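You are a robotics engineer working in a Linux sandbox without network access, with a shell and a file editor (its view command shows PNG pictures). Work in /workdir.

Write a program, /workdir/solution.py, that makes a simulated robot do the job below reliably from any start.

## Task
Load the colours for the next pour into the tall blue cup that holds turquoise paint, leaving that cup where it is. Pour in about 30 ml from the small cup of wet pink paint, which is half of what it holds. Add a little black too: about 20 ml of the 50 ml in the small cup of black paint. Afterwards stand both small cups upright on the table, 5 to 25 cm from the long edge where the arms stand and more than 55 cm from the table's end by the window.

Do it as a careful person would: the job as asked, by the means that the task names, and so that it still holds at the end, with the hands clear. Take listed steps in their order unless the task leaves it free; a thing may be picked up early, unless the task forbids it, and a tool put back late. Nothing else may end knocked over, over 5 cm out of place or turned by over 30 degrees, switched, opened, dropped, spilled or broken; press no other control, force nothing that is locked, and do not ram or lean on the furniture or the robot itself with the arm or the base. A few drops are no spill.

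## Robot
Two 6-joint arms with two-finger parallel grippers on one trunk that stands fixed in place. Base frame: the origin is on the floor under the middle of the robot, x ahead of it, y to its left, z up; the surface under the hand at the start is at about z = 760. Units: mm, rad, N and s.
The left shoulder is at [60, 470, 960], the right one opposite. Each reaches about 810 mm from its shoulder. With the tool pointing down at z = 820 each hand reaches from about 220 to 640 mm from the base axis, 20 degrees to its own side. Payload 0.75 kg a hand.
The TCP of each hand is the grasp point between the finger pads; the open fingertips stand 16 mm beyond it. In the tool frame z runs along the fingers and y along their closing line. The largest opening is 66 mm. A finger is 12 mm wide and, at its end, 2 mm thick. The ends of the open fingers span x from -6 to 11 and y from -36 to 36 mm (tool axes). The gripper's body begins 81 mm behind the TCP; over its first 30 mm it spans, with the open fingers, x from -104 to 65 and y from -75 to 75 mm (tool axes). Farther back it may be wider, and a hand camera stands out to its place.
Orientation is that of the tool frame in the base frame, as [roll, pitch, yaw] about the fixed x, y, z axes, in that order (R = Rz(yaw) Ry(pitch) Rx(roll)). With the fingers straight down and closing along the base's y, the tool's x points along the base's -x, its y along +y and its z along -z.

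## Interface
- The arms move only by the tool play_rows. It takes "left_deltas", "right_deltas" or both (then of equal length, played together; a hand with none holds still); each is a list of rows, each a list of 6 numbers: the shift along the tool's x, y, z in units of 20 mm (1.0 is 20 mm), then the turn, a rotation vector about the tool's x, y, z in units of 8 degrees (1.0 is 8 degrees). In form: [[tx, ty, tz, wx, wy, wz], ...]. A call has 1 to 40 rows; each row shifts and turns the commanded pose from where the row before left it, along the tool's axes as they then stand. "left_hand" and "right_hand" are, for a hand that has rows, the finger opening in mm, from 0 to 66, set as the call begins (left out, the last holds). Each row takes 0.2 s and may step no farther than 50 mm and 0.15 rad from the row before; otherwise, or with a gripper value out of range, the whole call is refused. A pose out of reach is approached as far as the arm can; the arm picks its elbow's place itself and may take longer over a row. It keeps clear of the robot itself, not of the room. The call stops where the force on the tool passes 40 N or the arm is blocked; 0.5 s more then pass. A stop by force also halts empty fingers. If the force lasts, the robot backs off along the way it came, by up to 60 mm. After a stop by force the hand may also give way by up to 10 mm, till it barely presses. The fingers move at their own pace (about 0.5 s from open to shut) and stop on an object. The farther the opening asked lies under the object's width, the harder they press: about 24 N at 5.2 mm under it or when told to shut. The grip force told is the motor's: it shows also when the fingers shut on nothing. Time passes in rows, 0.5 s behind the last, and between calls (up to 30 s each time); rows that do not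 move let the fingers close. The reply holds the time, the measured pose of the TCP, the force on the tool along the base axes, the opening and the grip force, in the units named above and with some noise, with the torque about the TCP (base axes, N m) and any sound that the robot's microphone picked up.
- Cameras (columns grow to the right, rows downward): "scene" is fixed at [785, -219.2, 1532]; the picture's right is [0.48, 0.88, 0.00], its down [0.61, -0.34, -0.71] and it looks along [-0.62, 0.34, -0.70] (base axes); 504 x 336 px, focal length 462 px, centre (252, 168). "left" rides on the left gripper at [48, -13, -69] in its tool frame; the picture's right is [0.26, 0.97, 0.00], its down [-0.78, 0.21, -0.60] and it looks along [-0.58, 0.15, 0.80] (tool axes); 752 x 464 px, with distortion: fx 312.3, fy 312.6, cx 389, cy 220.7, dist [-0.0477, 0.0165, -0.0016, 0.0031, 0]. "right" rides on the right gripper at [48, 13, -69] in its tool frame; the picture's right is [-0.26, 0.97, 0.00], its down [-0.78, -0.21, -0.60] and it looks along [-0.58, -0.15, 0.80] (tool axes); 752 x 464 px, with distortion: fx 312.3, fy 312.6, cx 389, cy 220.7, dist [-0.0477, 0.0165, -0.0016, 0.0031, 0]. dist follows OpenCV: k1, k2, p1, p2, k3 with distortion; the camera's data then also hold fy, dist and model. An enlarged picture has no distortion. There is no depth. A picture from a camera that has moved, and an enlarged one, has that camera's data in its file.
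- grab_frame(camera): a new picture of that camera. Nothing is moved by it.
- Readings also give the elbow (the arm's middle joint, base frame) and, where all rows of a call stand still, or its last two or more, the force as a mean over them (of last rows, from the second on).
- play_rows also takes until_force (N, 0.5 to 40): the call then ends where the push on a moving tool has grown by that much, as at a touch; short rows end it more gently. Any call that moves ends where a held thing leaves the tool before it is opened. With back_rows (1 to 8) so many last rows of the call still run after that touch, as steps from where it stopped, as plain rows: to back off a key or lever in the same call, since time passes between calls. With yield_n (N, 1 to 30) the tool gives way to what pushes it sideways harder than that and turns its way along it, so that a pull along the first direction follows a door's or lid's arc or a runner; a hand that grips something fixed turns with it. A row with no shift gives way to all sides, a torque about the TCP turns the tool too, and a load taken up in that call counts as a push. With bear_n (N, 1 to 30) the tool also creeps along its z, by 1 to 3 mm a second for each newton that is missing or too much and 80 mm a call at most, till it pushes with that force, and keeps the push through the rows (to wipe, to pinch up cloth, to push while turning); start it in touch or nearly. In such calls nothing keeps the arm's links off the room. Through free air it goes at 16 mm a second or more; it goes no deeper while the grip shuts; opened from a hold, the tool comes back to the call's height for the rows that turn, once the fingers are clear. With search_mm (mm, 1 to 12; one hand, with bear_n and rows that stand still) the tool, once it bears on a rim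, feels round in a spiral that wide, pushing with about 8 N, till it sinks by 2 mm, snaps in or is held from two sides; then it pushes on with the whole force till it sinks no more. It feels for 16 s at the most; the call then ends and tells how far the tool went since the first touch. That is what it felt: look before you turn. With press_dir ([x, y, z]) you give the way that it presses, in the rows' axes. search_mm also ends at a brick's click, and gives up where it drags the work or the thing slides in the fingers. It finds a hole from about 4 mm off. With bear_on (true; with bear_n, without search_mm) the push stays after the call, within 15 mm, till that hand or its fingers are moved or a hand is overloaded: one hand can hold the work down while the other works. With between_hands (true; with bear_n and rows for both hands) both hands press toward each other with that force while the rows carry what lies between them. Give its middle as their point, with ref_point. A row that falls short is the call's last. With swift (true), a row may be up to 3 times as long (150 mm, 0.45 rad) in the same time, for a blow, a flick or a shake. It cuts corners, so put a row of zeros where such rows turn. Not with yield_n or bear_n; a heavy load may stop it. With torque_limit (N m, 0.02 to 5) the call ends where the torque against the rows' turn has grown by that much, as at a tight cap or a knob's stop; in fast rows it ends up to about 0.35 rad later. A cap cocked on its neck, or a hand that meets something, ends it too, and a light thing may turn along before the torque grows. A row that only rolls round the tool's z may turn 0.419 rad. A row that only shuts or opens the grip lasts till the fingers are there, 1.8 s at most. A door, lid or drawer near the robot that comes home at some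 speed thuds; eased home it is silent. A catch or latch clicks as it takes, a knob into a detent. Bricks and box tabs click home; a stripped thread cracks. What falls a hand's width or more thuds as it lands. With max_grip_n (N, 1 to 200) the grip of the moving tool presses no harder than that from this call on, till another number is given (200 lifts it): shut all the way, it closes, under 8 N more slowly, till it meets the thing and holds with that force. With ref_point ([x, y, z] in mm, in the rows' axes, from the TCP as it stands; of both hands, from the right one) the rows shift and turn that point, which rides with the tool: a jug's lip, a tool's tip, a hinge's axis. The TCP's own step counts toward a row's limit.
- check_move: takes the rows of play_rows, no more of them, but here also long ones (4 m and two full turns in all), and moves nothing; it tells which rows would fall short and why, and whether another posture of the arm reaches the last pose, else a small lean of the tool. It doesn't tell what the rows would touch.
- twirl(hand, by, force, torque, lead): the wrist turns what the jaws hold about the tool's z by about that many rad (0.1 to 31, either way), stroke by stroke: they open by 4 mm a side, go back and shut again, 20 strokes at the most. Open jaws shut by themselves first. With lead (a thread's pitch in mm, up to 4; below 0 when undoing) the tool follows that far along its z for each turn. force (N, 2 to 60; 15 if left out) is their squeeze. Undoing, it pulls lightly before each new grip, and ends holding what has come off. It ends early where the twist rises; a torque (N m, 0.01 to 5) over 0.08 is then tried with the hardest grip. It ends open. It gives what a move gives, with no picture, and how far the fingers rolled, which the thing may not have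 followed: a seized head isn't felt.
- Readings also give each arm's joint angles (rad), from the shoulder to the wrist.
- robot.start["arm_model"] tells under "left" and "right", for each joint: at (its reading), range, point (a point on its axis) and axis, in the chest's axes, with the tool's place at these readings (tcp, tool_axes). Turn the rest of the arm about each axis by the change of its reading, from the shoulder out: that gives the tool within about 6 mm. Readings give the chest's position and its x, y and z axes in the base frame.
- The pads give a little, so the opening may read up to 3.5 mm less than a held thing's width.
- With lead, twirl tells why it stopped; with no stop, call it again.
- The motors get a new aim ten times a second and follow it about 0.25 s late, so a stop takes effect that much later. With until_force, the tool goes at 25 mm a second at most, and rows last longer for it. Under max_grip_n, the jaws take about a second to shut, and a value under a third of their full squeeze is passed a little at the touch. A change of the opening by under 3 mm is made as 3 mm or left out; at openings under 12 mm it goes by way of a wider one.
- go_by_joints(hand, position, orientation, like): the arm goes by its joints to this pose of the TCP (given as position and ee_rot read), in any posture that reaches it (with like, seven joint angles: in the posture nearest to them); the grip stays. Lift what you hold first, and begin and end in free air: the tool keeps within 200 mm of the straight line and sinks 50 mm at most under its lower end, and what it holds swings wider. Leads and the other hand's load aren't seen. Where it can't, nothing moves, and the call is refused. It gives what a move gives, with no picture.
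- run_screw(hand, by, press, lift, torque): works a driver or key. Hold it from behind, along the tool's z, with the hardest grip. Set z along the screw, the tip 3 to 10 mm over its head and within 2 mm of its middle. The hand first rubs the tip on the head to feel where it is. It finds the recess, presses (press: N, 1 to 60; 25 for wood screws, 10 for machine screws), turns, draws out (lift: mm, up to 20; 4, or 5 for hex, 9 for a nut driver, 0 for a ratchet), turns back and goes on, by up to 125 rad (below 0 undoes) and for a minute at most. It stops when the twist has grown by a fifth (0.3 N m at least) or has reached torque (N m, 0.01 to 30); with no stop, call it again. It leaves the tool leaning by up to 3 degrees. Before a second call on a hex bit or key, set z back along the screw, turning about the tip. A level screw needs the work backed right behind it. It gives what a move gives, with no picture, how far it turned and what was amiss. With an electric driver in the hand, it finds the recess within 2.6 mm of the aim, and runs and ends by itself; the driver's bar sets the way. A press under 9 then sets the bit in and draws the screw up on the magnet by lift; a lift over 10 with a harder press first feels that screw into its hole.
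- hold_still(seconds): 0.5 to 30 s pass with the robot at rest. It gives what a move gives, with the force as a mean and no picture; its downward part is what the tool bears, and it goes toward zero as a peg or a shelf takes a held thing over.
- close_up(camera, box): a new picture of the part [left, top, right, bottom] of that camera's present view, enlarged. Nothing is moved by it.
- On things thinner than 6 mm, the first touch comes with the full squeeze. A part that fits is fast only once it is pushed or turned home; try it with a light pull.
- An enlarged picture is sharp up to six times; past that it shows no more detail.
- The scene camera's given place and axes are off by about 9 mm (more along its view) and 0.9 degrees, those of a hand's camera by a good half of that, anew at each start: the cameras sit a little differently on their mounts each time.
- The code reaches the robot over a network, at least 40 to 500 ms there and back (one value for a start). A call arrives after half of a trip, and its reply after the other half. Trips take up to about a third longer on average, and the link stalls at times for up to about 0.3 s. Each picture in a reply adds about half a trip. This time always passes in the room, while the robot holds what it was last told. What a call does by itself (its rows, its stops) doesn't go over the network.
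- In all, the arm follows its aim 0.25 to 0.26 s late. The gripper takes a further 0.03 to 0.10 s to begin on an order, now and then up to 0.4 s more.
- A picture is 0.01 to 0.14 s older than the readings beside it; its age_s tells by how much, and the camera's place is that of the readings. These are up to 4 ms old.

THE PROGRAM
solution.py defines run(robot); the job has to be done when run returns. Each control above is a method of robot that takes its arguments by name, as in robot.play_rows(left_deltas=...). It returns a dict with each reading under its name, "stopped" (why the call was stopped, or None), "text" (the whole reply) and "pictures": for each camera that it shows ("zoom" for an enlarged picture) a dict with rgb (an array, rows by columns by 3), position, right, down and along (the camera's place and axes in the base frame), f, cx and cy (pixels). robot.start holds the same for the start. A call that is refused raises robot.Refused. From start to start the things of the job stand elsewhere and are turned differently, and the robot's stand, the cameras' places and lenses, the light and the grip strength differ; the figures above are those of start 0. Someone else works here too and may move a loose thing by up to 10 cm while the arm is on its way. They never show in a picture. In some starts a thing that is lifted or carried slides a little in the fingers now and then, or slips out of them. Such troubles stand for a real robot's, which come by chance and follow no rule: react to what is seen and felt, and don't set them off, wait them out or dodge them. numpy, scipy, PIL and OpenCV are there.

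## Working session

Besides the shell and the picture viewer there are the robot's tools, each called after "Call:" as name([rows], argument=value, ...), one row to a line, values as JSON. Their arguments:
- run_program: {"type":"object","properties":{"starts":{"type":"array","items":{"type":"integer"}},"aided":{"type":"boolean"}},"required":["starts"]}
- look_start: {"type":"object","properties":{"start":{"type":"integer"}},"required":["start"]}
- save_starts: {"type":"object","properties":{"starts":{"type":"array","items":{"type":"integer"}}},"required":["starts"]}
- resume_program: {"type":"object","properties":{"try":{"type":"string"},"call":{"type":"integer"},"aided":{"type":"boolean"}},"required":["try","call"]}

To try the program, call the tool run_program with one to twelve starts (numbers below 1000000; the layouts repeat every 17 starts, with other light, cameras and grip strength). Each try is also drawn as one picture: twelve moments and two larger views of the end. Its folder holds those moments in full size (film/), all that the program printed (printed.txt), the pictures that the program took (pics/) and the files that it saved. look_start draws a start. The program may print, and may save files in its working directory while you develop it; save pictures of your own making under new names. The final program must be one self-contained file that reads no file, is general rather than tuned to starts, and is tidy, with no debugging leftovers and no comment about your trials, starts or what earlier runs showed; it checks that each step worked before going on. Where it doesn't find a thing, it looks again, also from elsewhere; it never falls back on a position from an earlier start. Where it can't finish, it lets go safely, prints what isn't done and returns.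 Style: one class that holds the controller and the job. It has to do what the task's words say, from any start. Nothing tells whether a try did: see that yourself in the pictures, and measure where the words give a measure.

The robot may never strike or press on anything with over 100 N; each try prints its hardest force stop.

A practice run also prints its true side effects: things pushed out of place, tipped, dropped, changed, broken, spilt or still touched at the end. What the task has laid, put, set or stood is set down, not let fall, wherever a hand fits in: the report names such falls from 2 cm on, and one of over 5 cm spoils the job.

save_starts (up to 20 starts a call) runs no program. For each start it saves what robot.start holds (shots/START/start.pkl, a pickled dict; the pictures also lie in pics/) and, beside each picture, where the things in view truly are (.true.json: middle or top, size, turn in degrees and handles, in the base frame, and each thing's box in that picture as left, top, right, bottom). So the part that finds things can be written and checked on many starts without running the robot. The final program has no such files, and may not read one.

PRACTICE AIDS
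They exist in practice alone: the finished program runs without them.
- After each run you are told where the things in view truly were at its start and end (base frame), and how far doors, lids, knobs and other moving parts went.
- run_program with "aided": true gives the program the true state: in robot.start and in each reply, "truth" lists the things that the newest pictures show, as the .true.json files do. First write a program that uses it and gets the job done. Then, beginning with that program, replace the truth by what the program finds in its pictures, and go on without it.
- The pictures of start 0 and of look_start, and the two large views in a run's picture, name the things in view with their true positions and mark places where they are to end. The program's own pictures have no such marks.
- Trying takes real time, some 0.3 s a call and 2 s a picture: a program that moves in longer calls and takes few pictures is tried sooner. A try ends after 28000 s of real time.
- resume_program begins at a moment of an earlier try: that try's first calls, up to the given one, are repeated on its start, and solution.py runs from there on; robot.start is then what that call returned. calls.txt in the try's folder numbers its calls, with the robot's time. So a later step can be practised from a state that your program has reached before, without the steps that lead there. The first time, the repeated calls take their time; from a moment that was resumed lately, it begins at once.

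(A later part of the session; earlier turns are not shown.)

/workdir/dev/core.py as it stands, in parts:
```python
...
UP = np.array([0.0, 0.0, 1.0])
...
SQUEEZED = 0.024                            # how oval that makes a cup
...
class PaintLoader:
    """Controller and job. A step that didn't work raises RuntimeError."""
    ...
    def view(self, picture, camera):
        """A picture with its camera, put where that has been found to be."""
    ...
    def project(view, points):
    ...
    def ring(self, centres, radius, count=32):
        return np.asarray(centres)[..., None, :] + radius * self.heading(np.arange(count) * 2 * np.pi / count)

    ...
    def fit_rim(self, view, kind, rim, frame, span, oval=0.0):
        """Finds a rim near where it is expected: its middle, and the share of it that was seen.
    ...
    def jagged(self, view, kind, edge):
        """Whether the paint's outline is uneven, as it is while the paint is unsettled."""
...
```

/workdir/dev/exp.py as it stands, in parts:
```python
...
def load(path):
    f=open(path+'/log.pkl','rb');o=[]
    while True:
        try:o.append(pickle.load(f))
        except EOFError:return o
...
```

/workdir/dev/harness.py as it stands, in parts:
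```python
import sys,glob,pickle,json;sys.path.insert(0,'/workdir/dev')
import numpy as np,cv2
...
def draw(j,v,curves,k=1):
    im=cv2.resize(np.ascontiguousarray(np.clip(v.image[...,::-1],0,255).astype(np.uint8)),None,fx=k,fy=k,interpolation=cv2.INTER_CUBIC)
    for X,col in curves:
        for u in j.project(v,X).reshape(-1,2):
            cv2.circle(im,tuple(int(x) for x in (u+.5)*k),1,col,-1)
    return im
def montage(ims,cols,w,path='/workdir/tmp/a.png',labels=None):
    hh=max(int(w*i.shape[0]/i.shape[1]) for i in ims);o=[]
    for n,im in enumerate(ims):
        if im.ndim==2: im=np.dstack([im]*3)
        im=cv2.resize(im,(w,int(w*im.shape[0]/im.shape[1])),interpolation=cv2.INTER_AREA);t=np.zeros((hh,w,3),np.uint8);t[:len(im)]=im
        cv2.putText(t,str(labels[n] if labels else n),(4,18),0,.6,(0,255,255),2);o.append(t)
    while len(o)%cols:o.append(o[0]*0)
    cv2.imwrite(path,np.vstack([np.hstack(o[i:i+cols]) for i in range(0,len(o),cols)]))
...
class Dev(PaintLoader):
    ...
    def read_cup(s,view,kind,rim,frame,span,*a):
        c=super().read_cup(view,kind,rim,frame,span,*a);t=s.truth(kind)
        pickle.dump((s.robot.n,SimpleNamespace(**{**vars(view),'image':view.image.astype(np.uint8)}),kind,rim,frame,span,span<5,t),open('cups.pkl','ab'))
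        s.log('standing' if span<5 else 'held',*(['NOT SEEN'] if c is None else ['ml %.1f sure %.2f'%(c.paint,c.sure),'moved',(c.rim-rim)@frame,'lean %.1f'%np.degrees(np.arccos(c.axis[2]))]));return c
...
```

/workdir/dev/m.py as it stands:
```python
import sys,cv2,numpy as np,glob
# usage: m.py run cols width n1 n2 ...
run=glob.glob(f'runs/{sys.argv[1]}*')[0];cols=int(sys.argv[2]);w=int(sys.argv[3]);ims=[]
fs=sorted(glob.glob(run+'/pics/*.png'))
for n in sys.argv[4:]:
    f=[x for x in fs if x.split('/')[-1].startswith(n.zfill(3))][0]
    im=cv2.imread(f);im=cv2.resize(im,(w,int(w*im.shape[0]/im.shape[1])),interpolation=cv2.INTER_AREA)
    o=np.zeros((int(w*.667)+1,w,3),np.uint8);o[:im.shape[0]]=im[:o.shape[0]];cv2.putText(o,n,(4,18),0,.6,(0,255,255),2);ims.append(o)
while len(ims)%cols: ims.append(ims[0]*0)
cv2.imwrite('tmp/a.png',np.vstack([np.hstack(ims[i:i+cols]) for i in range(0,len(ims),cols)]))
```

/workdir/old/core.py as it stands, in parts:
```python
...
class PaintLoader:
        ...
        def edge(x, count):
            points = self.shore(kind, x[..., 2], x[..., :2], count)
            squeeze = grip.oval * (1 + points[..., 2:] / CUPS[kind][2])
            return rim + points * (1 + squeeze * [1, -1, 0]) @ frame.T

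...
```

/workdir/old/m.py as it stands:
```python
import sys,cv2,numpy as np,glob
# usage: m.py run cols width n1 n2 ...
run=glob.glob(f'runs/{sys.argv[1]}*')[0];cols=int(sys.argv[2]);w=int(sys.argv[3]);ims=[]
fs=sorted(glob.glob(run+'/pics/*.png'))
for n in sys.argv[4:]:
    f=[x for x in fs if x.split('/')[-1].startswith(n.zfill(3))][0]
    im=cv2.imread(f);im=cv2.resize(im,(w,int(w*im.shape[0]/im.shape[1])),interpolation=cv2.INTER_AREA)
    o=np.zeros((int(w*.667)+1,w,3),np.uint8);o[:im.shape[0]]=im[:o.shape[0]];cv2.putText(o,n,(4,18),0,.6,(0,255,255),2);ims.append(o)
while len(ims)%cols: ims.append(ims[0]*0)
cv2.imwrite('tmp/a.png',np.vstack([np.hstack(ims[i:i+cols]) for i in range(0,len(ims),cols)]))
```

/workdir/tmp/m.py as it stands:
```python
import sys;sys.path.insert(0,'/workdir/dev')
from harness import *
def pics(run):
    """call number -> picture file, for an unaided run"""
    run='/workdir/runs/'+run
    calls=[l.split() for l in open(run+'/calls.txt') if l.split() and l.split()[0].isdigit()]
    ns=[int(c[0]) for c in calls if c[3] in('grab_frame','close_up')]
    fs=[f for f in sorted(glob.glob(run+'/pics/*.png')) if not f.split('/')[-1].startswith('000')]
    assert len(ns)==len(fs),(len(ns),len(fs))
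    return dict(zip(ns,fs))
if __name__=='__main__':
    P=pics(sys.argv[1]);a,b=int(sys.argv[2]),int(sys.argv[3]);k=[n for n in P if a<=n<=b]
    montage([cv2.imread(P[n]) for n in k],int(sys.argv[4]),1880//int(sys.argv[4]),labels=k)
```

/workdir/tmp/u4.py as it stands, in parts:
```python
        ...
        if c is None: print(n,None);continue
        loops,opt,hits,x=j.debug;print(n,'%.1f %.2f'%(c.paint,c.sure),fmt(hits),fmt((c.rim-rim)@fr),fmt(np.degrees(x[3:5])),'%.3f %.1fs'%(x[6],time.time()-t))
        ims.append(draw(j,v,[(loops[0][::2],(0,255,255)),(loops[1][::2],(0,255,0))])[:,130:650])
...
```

View /workdir/runs/027_start828123/film.png

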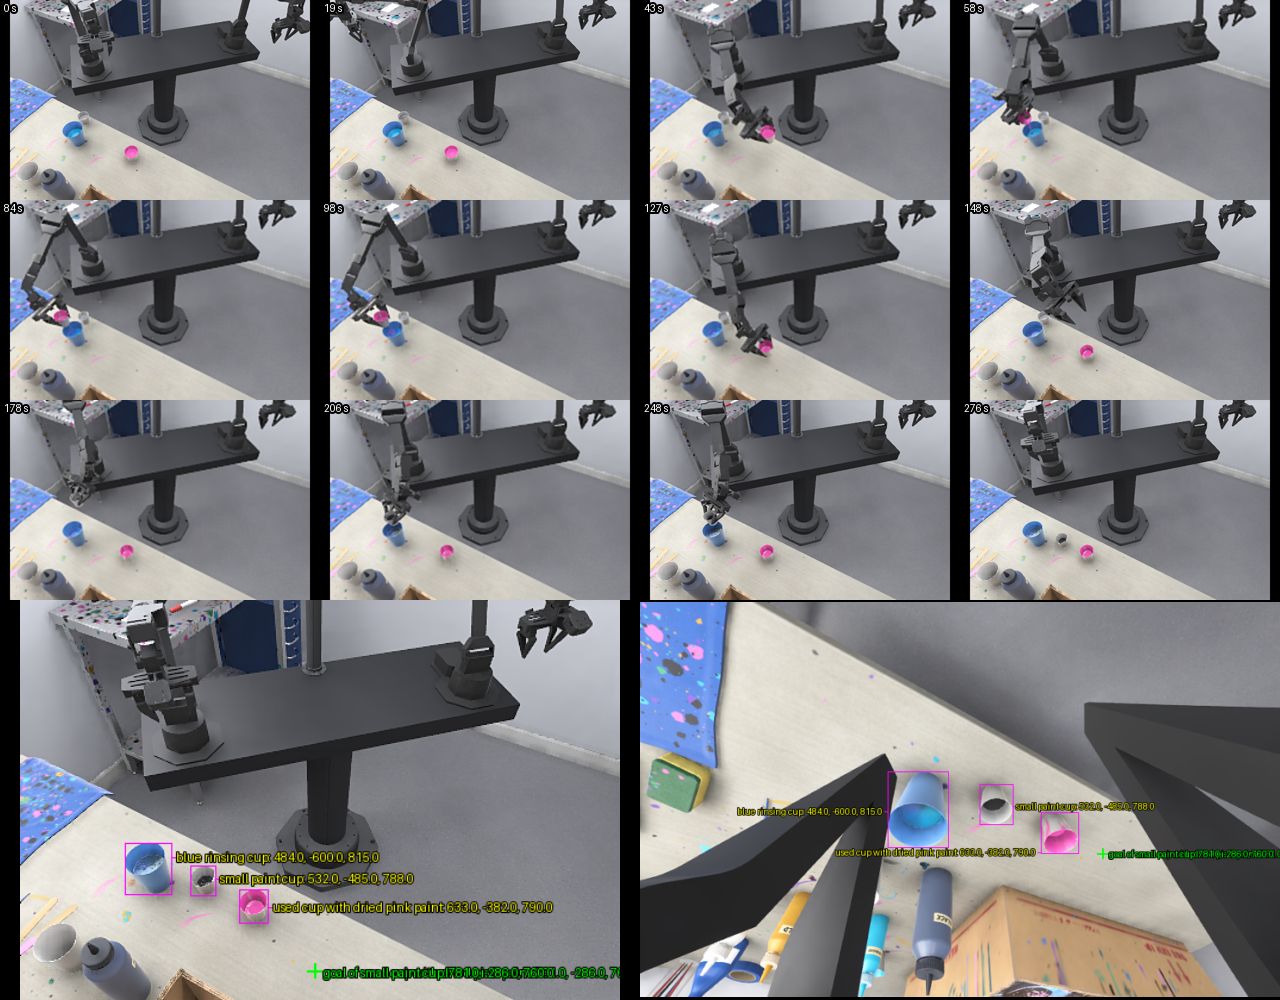

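Call:
run_program(starts=[592221,34010,937952,520467,866214,279171,724742,59482])

```text
start 592221: the program ran to its end; ended at 353 s after 151 calls; force stops 0; side effects: none; picture: runs/028_start592221/film.png
truly, at the start (base frame, mm): used cup with dried pink paint middle [528.0, 178.0, 790.0], turned -95.0 degrees; blue rinsing cup middle [487.0, 65.0, 815.0], turned 150.0 degrees; table front edge top [405.0, 400.0, 760.0], turned -90.0 degrees; small paint cup middle [325.0, -79.0, 788.0], turned 6.0 degrees; black paint bottle nozzle cap middle [648.0, 100.0, 978.0], turned -105.0 degrees; black paint bottle middle [648.0, 100.0, 864.0], turned -105.0 degrees
truly, at the end (base frame, mm): used cup with dried pink paint middle [467.0, 220.0, 790.0], turned -65.0 degrees; blue rinsing cup middle [487.0, 65.0, 815.0], turned 150.0 degrees; table front edge top [405.0, 400.0, 760.0], turned -90.0 degrees; small paint cup middle [372.0, 321.0, 788.0], turned 10.0 degrees; microfibre cloth middle [401.0, -531.0, 762.0], its own corners [[245.0, -362.0, 740.0], [245.0, -685.0, 737.0], [556.0, -693.0, 763.0], [558.0, -370.0, 765.0]], 100% lying open
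The pink cup holds 42 of its 59 ml.
The pink cup holds 32 of its 59 ml.
The pink cup holds 27 of its 59 ml.
The black cup holds 34 of its 48 ml.
The black cup holds 28 of its 48 ml.
Poured 31 ml of pink paint.
Poured 19 ml of black paint.

start 34010: the program ran to its end; ended at 380 s after 161 calls; force stops 0; side effects: none; picture: runs/028_start34010/film.png
truly, at the start (base frame, mm): used cup with dried pink paint middle [427.0, 215.0, 790.0], turned -156.0 degrees; blue rinsing cup middle [420.0, 60.0, 815.0], turned 134.0 degrees; table front edge top [405.0, 500.0, 760.0], turned -90.0 degrees; small paint cup middle [346.0, -97.0, 788.0], turned -3.0 degrees; black paint bottle nozzle cap middle [650.0, 200.0, 978.0], turned -105.0 degrees; black paint bottle middle [650.0, 200.0, 864.0], turned -105.0 degrees
truly, at the end (base frame, mm): used cup with dried pink paint middle [429.0, 215.0, 790.0], turned -151.0 degrees; blue rinsing cup middle [420.0, 60.0, 815.0], turned 134.0 degrees; table front edge top [405.0, 500.0, 760.0], turned -90.0 degrees; small paint cup middle [379.0, -67.0, 788.0], turned 6.0 degrees; microfibre cloth middle [401.0, -431.0, 762.0], its own corners [[245.0, -262.0, 740.0], [245.0, -585.0, 737.0], [556.0, -593.0, 763.0], [558.0, -270.0, 765.0]], 100% lying open
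The pink cup holds 49 of its 59 ml.
The pink cup holds 29 of its 59 ml.
The black cup holds 36 of its 48 ml.
The black cup holds 32 of its 48 ml.
The black cup holds 28 of its 48 ml.
Poured 30 ml of pink paint.
Poured 20 ml of black paint.

start 937952: the program ran to its end; ended at 447 s after 172 calls; force stops 0; side effects: none; picture: runs/028_start937952/film.png
truly, at the start (base frame, mm): used cup with dried pink paint middle [453.0, 290.0, 790.0], turned 85.0 degrees; blue rinsing cup middle [340.0, 165.0, 815.0], turned 66.0 degrees; table front edge top [355.0, 550.0, 760.0], turned -90.0 degrees; small paint cup middle [307.0, -33.0, 788.0], turned -123.0 degrees; microfibre cloth middle [351.0, -381.0, 762.0], its own corners [[195.0, -212.0, 740.0], [196.0, -535.0, 737.0], [506.0, -543.0, 763.0], [508.0, -220.0, 765.0]], 100% lying open; kitchen scale tare button middle [564.0, -495.0, 779.0], slid to -0.0 (shut 0.0, open 2.0); black paint bottle nozzle cap middle [581.0, 250.0, 978.0], turned -105.0 degrees; kitchen scale middle [650.0, -440.0, 769.0], turned -90.0 degrees; sponge middle [564.0, -268.0, 776.0]; black paint bottle middle [581.0, 250.0, 864.0], turned -105.0 degrees
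truly, at the end (base frame, mm): used cup with dried pink paint middle [453.0, 286.0, 790.0], turned 91.0 degrees; blue rinsing cup middle [340.0, 165.0, 815.0], turned 66.0 degrees; small paint cup middle [327.0, 325.0, 788.0], turned -66.0 degrees; microfibre cloth middle [351.0, -381.0, 762.0], its own corners [[195.0, -212.0, 740.0], [196.0, -535.0, 737.0], [506.0, -543.0, 763.0], [508.0, -220.0, 765.0]], 100% lying open; black paint bottle nozzle cap middle [581.0, 250.0, 978.0], turned -105.0 degrees; kitchen scale tare button middle [564.0, -495.0, 779.0], slid to -0.0 (shut 0.0, open 2.0); black paint bottle middle [581.0, 250.0, 864.0], turned -105.0 degrees
truly, parts that move: kitchen scale tare button slides from 0 (shut) to 2 (open) mm: -0 at the start, -0 to -0 on the way, -0 at the end
The pink cup holds 51 of its 60 ml.
The pink cup holds 34 of its 60 ml.
The pink cup holds 32 of its 60 ml.
Setting the pink cup back, as it has slid in the fingers.
The black cup holds 38 of its 47 ml.
The black cup holds 34 of its 47 ml.
The black cup holds 31 of its 47 ml.
The black cup holds 28 of its 47 ml.
Poured 27 ml of pink paint.
Poured 19 ml of black paint.

start 520467: the program ran to its end; ended at 380 s after 142 calls; force stops 0; side effects: none; picture: runs/028_start520467/film.png
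truly, at the start (base frame, mm): used cup with dried pink paint middle [399.0, 149.0, 790.0], turned 48.0 degrees; blue rinsing cup middle [422.0, 10.0, 815.0], turned 134.0 degrees; small paint cup middle [359.0, -113.0, 788.0], turned -151.0 degrees; black paint bottle nozzle cap middle [655.0, 100.0, 978.0], turned -105.0 degrees; black paint bottle middle [655.0, 100.0, 864.0], turned -105.0 degrees
truly, at the end (base frame, mm): used cup with dried pink paint middle [441.0, 161.0, 790.0], turned 54.0 degrees; blue rinsing cup middle [422.0, 10.0, 815.0], turned 134.0 degrees; small paint cup middle [497.0, -110.0, 788.0], turned -169.0 degrees; microfibre cloth middle [451.0, -531.0, 762.0], its own corners [[295.0, -362.0, 740.0], [295.0, -685.0, 737.0], [606.0, -693.0, 763.0], [608.0, -370.0, 765.0]], 100% lying open
The pink cup holds 43 of its 59 ml.
The pink cup holds 33 of its 59 ml.
The pink cup holds 29 of its 59 ml.
The black cup holds 40 of its 48 ml.
The black cup holds 30 of its 48 ml.
Poured 30 ml of pink paint.
Poured 18 ml of black paint.

start 866214: the program ran to its end; ended at 387 s after 153 calls; force stops 0; side effects: none; picture: runs/028_start866214/film.png
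truly, at the start (base frame, mm): used cup with dried pink paint middle [439.0, 157.0, 790.0], turned -42.0 degrees; blue rinsing cup middle [481.0, 31.0, 815.0], turned -19.0 degrees; table front edge top [355.0, 450.0, 760.0], turned -90.0 degrees; small paint cup middle [403.0, -89.0, 788.0], turned 140.0 degrees; black paint bottle nozzle cap middle [693.0, 150.0, 978.0], turned -105.0 degrees; white mixing cup middle [600.0, -10.0, 808.0], turned -90.0 degrees; wooden stir stick middle [580.0, -120.0, 761.0], turned -8.0 degrees
truly, at the end (base frame, mm): used cup with dried pink paint middle [414.0, 153.0, 790.0], turned -27.0 degrees; blue rinsing cup middle [481.0, 31.0, 815.0], turned -19.0 degrees; table front edge top [355.0, 450.0, 760.0], turned -90.0 degrees; small paint cup middle [422.0, 300.0, 788.0], turned -166.0 degrees; microfibre cloth middle [351.0, -481.0, 762.0], its own corners [[195.0, -312.0, 740.0], [195.0, -635.0, 737.0], [506.0, -643.0, 763.0], [508.0, -320.0, 765.0]], 100% lying open; sponge middle [564.0, -369.0, 776.0]
truly, parts that move: kitchen scale tare button slides from 0 (shut) to 2 (open) mm: -0 at the start, -0 to -0 on the way, -0 at the end
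The pink cup holds 45 of its 59 ml.
The pink cup holds 32 of its 59 ml.
The pink cup holds 25 of its 59 ml.
The black cup holds 35 of its 47 ml.
The black cup holds 27 of its 47 ml.
Poured 34 ml of pink paint.
Poured 20 ml of black paint.

start 279171: the program ran to its end; ended at 400 s after 154 calls; force stops 0; side effects: none; picture: runs/028_start279171/film.png
truly, at the start (base frame, mm): used cup with dried pink paint middle [361.0, 80.0, 790.0], turned -134.0 degrees; blue rinsing cup middle [517.0, -45.0, 815.0], turned 155.0 degrees; small paint cup middle [461.0, -201.0, 788.0], turned 112.0 degrees
truly, at the end (base frame, mm): used cup with dried pink paint middle [426.0, 59.0, 790.0], turned -145.0 degrees; blue rinsing cup middle [517.0, -45.0, 815.0], turned 155.0 degrees; small paint cup middle [419.0, -143.0, 788.0], turned 123.0 degrees; microfibre cloth middle [451.0, -581.0, 762.0], its own corners [[295.0, -412.0, 740.0], [296.0, -735.0, 737.0], [606.0, -743.0, 763.0], [608.0, -420.0, 765.0]], 100% lying open
The pink cup holds 44 of its 59 ml.
The pink cup holds 31 of its 59 ml.
The pink cup holds 29 of its 59 ml.
The black cup holds 37 of its 48 ml.
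The black cup holds 35 of its 48 ml.
The black cup holds 23 of its 48 ml.
Poured 30 ml of pink paint.
Poured 26 ml of black paint.
Not done: it should be about 20 ml.

start 724742: the program ran to its end; ended at 433 s after 187 calls; force stops 0; side effects: none; picture: runs/028_start724742/film.png
truly, at the start (base frame, mm): used cup with dried pink paint middle [326.0, 87.0, 790.0], turned -77.0 degrees; blue rinsing cup middle [438.0, 94.0, 815.0], turned -177.0 degrees; table front edge top [355.0, 350.0, 760.0], turned -90.0 degrees; small paint cup middle [410.0, -159.0, 788.0], turned -49.0 degrees; black paint bottle nozzle cap middle [650.0, 111.0, 978.0], turned -105.0 degrees; black paint bottle middle [650.0, 111.0, 864.0], turned -105.0 degrees
truly, at the end (base frame, mm): used cup with dried pink paint middle [361.0, 237.0, 790.0], turned -85.0 degrees; blue rinsing cup middle [438.0, 94.0, 815.0], turned -177.0 degrees; table front edge top [355.0, 350.0, 760.0], turned -90.0 degrees; small paint cup middle [313.0, -121.0, 788.0], turned -33.0 degrees; microfibre cloth middle [351.0, -581.0, 762.0], its own corners [[195.0, -412.0, 740.0], [195.0, -735.0, 737.0], [506.0, -743.0, 763.0], [508.0, -420.0, 765.0]], 100% lying open; sponge middle [564.0, -469.0, 776.0]
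The pink cup holds 49 of its 59 ml.
The pink cup holds 33 of its 59 ml.
The pink cup holds 28 of its 59 ml.
The black cup holds 39 of its 49 ml.
The black cup holds 30 of its 49 ml.
Poured 31 ml of pink paint.
Poured 19 ml of black paint.

start 59482: the program ran to its end; ended at 340 s after 151 calls; force stops 0; side effects: none; picture: runs/028_start59482/film.png
truly, at the start (base frame, mm): used cup with dried pink paint middle [416.0, 448.0, 790.0], turned -46.0 degrees; blue rinsing cup middle [472.0, 117.0, 815.0], turned -103.0 degrees; table front edge top [405.0, 500.0, 760.0], turned -90.0 degrees; small paint cup middle [340.0, -74.0, 788.0], turned 70.0 degrees; white mixing cup middle [650.0, 40.0, 808.0], turned -90.0 degrees; black paint bottle nozzle cap middle [700.0, 276.0, 978.0], turned -105.0 degrees
truly, at the end (base frame, mm): used cup with dried pink paint middle [420.0, 436.0, 790.0], turned -47.0 degrees; blue rinsing cup middle [472.0, 117.0, 815.0], turned -103.0 degrees; table front edge top [405.0, 500.0, 760.0], turned -90.0 degrees; small paint cup middle [377.0, 230.0, 788.0], turned 90.0 degrees; microfibre cloth middle [401.0, -431.0, 762.0], its own corners [[245.0, -262.0, 740.0], [245.0, -585.0, 737.0], [556.0, -593.0, 763.0], [558.0, -270.0, 765.0]], 100% lying open
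The pink cup holds 43 of its 59 ml.
The pink cup holds 32 of its 59 ml.
The pink cup holds 28 of its 59 ml.
The black cup holds 37 of its 48 ml.
The black cup holds 28 of its 48 ml.
Poured 31 ml of pink paint.
Poured 20 ml of black paint.
```

```bash
cd /workdir; sed -n 92,154p runs/028_start279171/calls.txt | tr '\n' ';'; python tmp/m.py 028_start279171 98 142 5
```

```text
92 220.1 s play_rows;93 220.3 s grab_frame;94 222.1 s play_rows;95 222.3 s grab_frame;96 225.9 s play_rows;97 227.7 s play_rows;98 227.9 s grab_frame;99 231.5 s play_rows;100 231.7 s grab_frame;101 233.8 s play_rows;102 234.0 s grab_frame;103 236.6 s play_rows;104 236.8 s grab_frame;105 240.1 s play_rows;106 240.3 s grab_frame;107 243.9 s play_rows;108 246.6 s hold_still;109 250.2 s play_rows;110 260.9 s hold_still;111 261.1 s grab_frame;112 270.6 s hold_still;113 270.8 s grab_frame;114 271.8 s grab_frame;115 275.2 s play_rows;116 275.4 s grab_frame;117 279.0 s play_rows;118 281.8 s hold_still;119 285.5 s play_rows;120 296.2 s hold_still;121 296.4 s grab_frame;122 306.1 s hold_still;123 306.3 s grab_frame;124 317.9 s hold_still;125 318.1 s grab_frame;126 331.6 s hold_still;127 331.8 s grab_frame;128 332.5 s grab_frame;129 336.1 s play_rows;130 336.3 s grab_frame;131 340.2 s play_rows;132 342.9 s hold_still;133 346.9 s play_rows;134 357.6 s hold_still;135 357.8 s grab_frame;136 367.3 s hold_still;137 367.6 s grab_frame;138 368.6 s grab_frame;139 371.5 s play_rows;140 374.2 s play_rows;141 374.4 s grab_frame;142 377.9 s play_rows;143 379.7 s play_rows;144 381.6 s play_rows;145 383.5 s play_rows;146 385.7 s play_rows;147 385.9 s grab_frame;148 386.4 s close_up;149 390.5 s play_rows;150 392.6 s play_rows;151 394.6 s play_rows;152 396.7 s play_rows;153 399.1 s go_by_joints;154 399.3 s grab_frame;
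```

View /workdir/tmp/a.png

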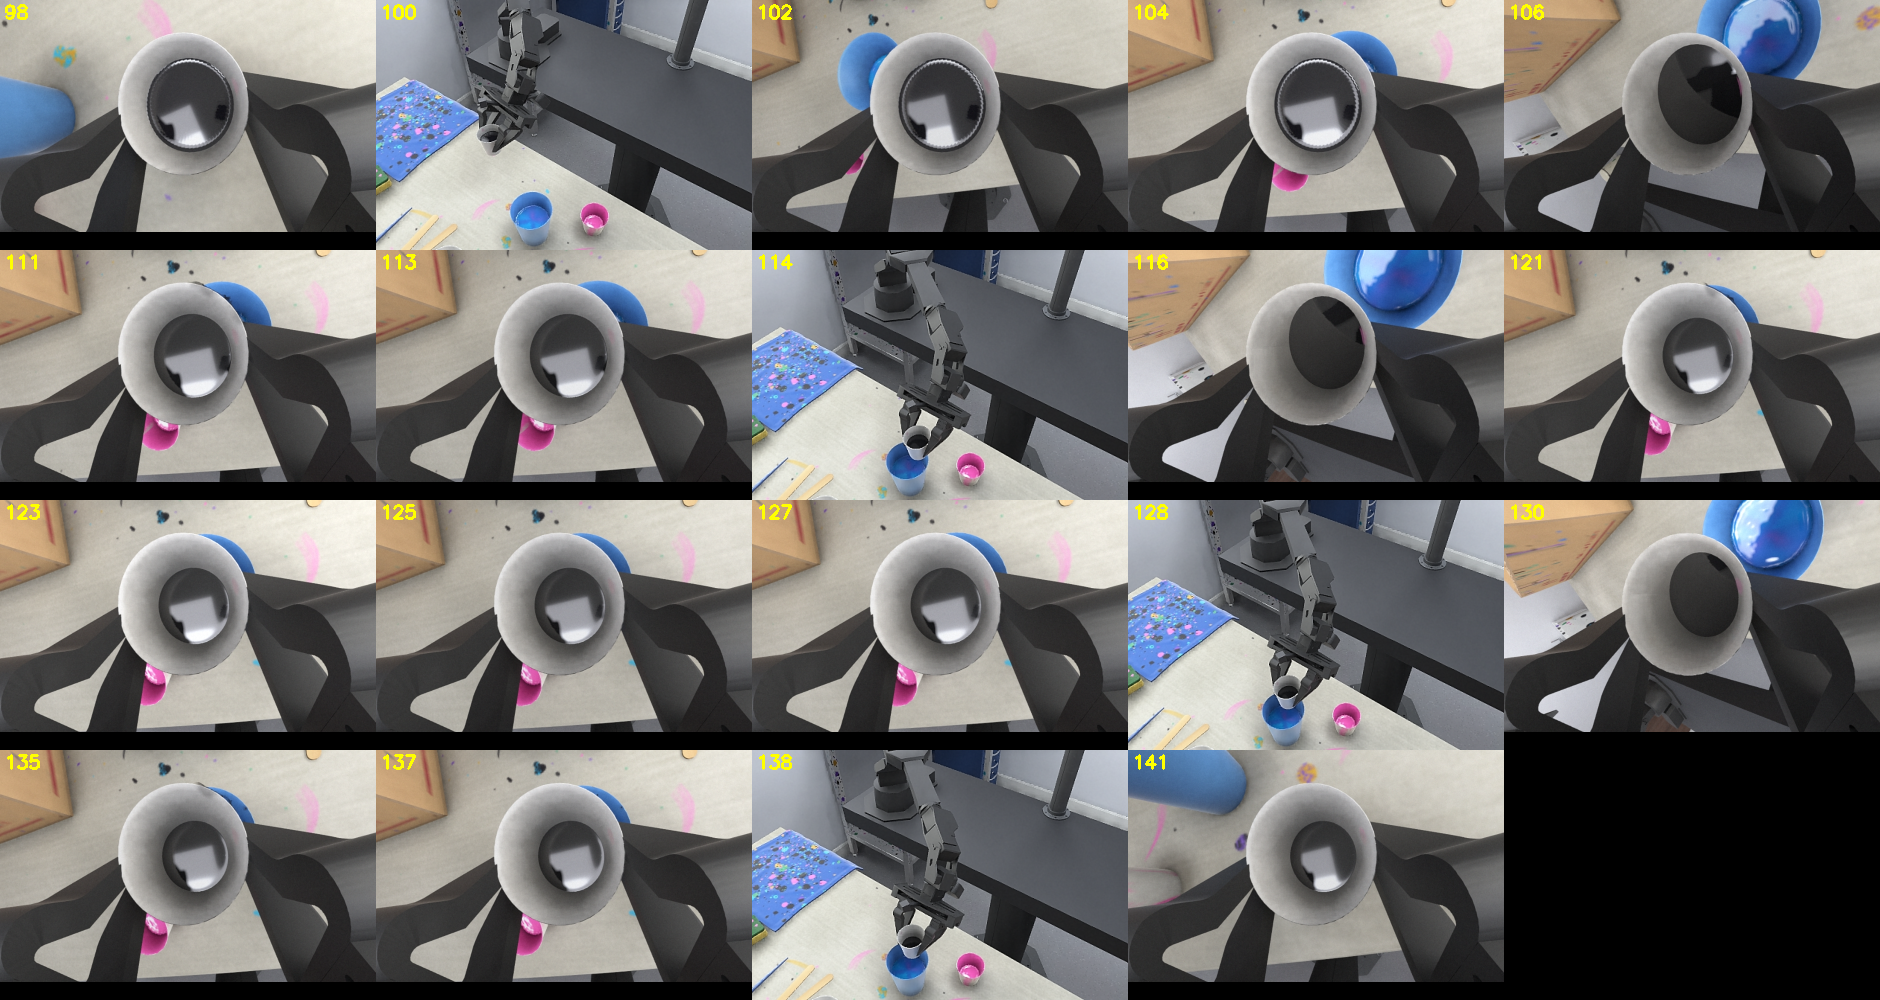

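```bash
cd /workdir; cat > tmp/k2.py <<'EOF'
import sys;sys.path.insert(0,'/workdir/dev');sys.path.insert(0,'/workdir/tmp')
from harness import *
from m import pics
j=PaintLoader.__new__(PaintLoader);j.shift=np.zeros(3)
P=pics('028_start279171')
print(open(P[121].replace('.png','.json')).read())
def mk(n):
    d=json.load(open(P[n].replace('.png','.json')));d['rgb']=cv2.imread(P[n])[...,::-1].copy();return j.view(d,'scene')
ims=[];lab=[];rim_cam=None
for n in (104,111,113,121,123,125,127,135,137,141):
    v=mk(n)
    # cup frame: y along the fingers' closing line
    right=v.axes[0];down=v.axes[1];al=v.axes[2]
    Ct=np.array([[-.26,.97,0],[-.78,-.21,-.6],[-.58,-.15,.8]]);tool=v.axes.T@Ct
    y=-tool[:,1];y[2]=0;y/=np.linalg.norm(y);frame=np.array([np.cross(y,UP),y,UP]).T
    if rim_cam is None:
        px=np.array([(1311-1128)*2,104*2]);z=v.focal[0]*27.7/136;rim_cam=np.append((px-v.centre)/v.focal,1)*z
    rim=v.place+rim_cam@v.axes
    r,seen=j.fit_rim(v,'black',rim,frame,13,SQUEEZED)
    c=j.read_cup(v,'black',rim,frame,13,SQUEEZED,0.)
    print(n,'rim',((r-v.place)@v.axes.T).round(1),round(seen,2),'fit',((c.rim-v.place)@v.axes.T).round(1),'%.1f %.2f'%(c.paint,c.sure),j.jagged(v,'black',c.edge))
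    rim_cam=(c.rim-v.place)@v.axes.T
    im=draw(j,v,[(c.edge[::2],(0,0,255)),(c.rim+j.ring(np.zeros(3),27.7,64)*[1+SQUEEZED,1-SQUEEZED,1]@frame.T,(0,255,0))],2)
    m=(j.project(v,c.rim)*2).astype(int);ims.append(im[m[1]-310:m[1]+310,m[0]-310:m[0]+310]);lab.append('%d %.1f'%(n,c.paint))
montage(ims,4,470,labels=lab)
EOF
python tmp/k2.py
```

```text
Traceback (most recent call last):
  File "/workdir/tmp/k2.py", line 3, in <module>
    from m import pics
  File "/workdir/dev/m.py", line 3, in <module>
    run=glob.glob(f'runs/{sys.argv[1]}*')[0];cols=int(sys.argv[2]);w=int(sys.argv[3]);ims=[]
                          ~~~~~~~~^^^
IndexError: list index out of range
```

View /workdir/tmp/a.png

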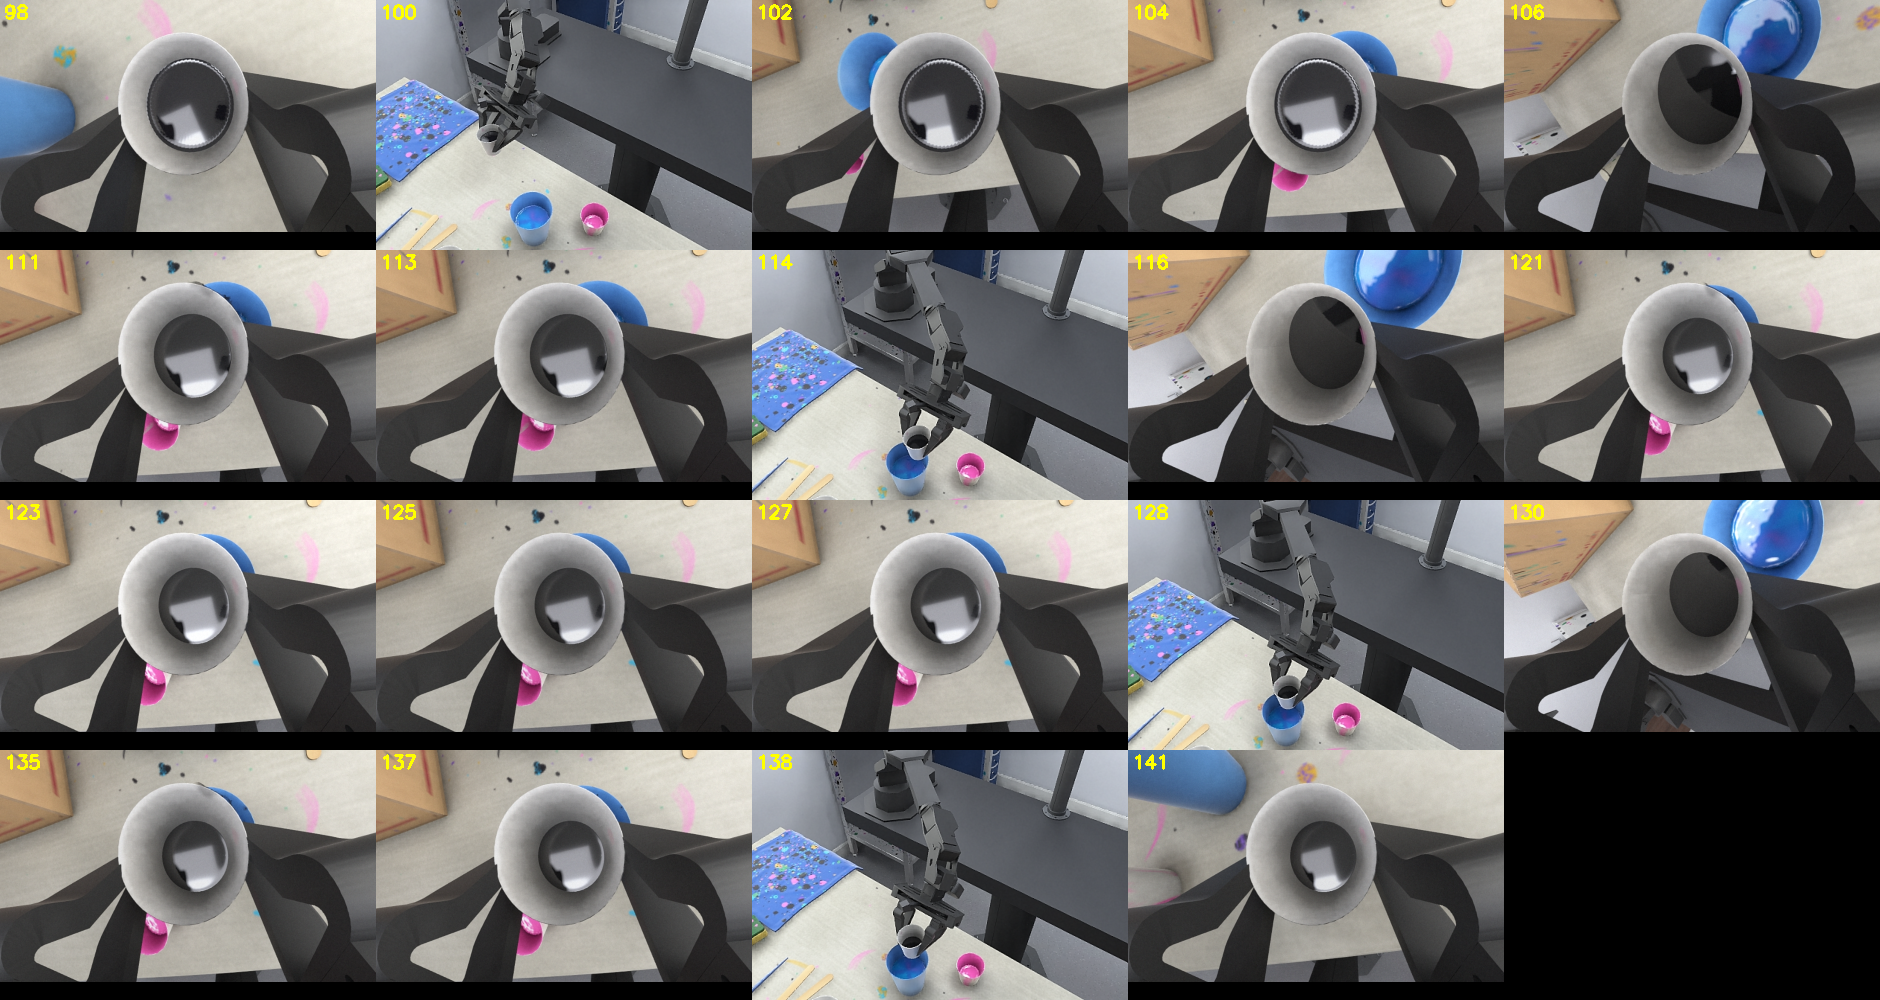

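```bash
cd /workdir; ls; cmp solution.py dev/core.py && echo same; wc -l solution.py; cat tmp/k2.py; cat tmp/m.py
```

```text
dev
old
pics
runs
shots
solution.py
start0
tmp
same
1390 solution.py
import sys;sys.path.insert(0,'/workdir/dev');sys.path.insert(0,'/workdir/tmp')
from harness import *
from m import pics
j=PaintLoader.__new__(PaintLoader);j.shift=np.zeros(3)
P=pics('028_start279171')
print(open(P[121].replace('.png','.json')).read())
def mk(n):
    d=json.load(open(P[n].replace('.png','.json')));d['rgb']=cv2.imread(P[n])[...,::-1].copy();return j.view(d,'scene')
ims=[];lab=[];rim_cam=None
for n in (104,111,113,121,123,125,127,135,137,141):
    v=mk(n)
    # cup frame: y along the fingers' closing line
    right=v.axes[0];down=v.axes[1];al=v.axes[2]
    Ct=np.array([[-.26,.97,0],[-.78,-.21,-.6],[-.58,-.15,.8]]);tool=v.axes.T@Ct
    y=-tool[:,1];y[2]=0;y/=np.linalg.norm(y);frame=np.array([np.cross(y,UP),y,UP]).T
    if rim_cam is None:
        px=np.array([(1311-1128)*2,104*2]);z=v.focal[0]*27.7/136;rim_cam=np.append((px-v.centre)/v.focal,1)*z
    rim=v.place+rim_cam@v.axes
    r,seen=j.fit_rim(v,'black',rim,frame,13,SQUEEZED)
    c=j.read_cup(v,'black',rim,frame,13,SQUEEZED,0.)
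    print(n,'rim',((r-v.place)@v.axes.T).round(1),round(seen,2),'fit',((c.rim-v.place)@v.axes.T).round(1),'%.1f %.2f'%(c.paint,c.sure),j.jagged(v,'black',c.edge))
    rim_cam=(c.rim-v.place)@v.axes.T
    im=draw(j,v,[(c.edge[::2],(0,0,255)),(c.rim+j.ring(np.zeros(3),27.7,64)*[1+SQUEEZED,1-SQUEEZED,1]@frame.T,(0,255,0))],2)
    m=(j.project(v,c.rim)*2).astype(int);ims.append(im[m[1]-310:m[1]+310,m[0]-310:m[0]+310]);lab.append('%d %.1f'%(n,c.paint))
montage(ims,4,470,labels=lab)
import sys;sys.path.insert(0,'/workdir/dev')
from harness import *
def pics(run):
    """call number -> picture file, for an unaided run"""
    run='/workdir/runs/'+run
    calls=[l.split() for l in open(run+'/calls.txt') if l.split() and l.split()[0].isdigit()]
    ns=[int(c[0]) for c in calls if c[3] in('grab_frame','close_up')]
    fs=[f for f in sorted(glob.glob(run+'/pics/*.png')) if not f.split('/')[-1].startswith('000')]
    assert len(ns)==len(fs),(len(ns),len(fs))
    return dict(zip(ns,fs))
if __name__=='__main__':
    P=pics(sys.argv[1]);a,b=int(sys.argv[2]),int(sys.argv[3]);k=[n for n in P if a<=n<=b]
    montage([cv2.imread(P[n]) for n in k],int(sys.argv[4]),1880//int(sys.argv[4]),labels=k)
```

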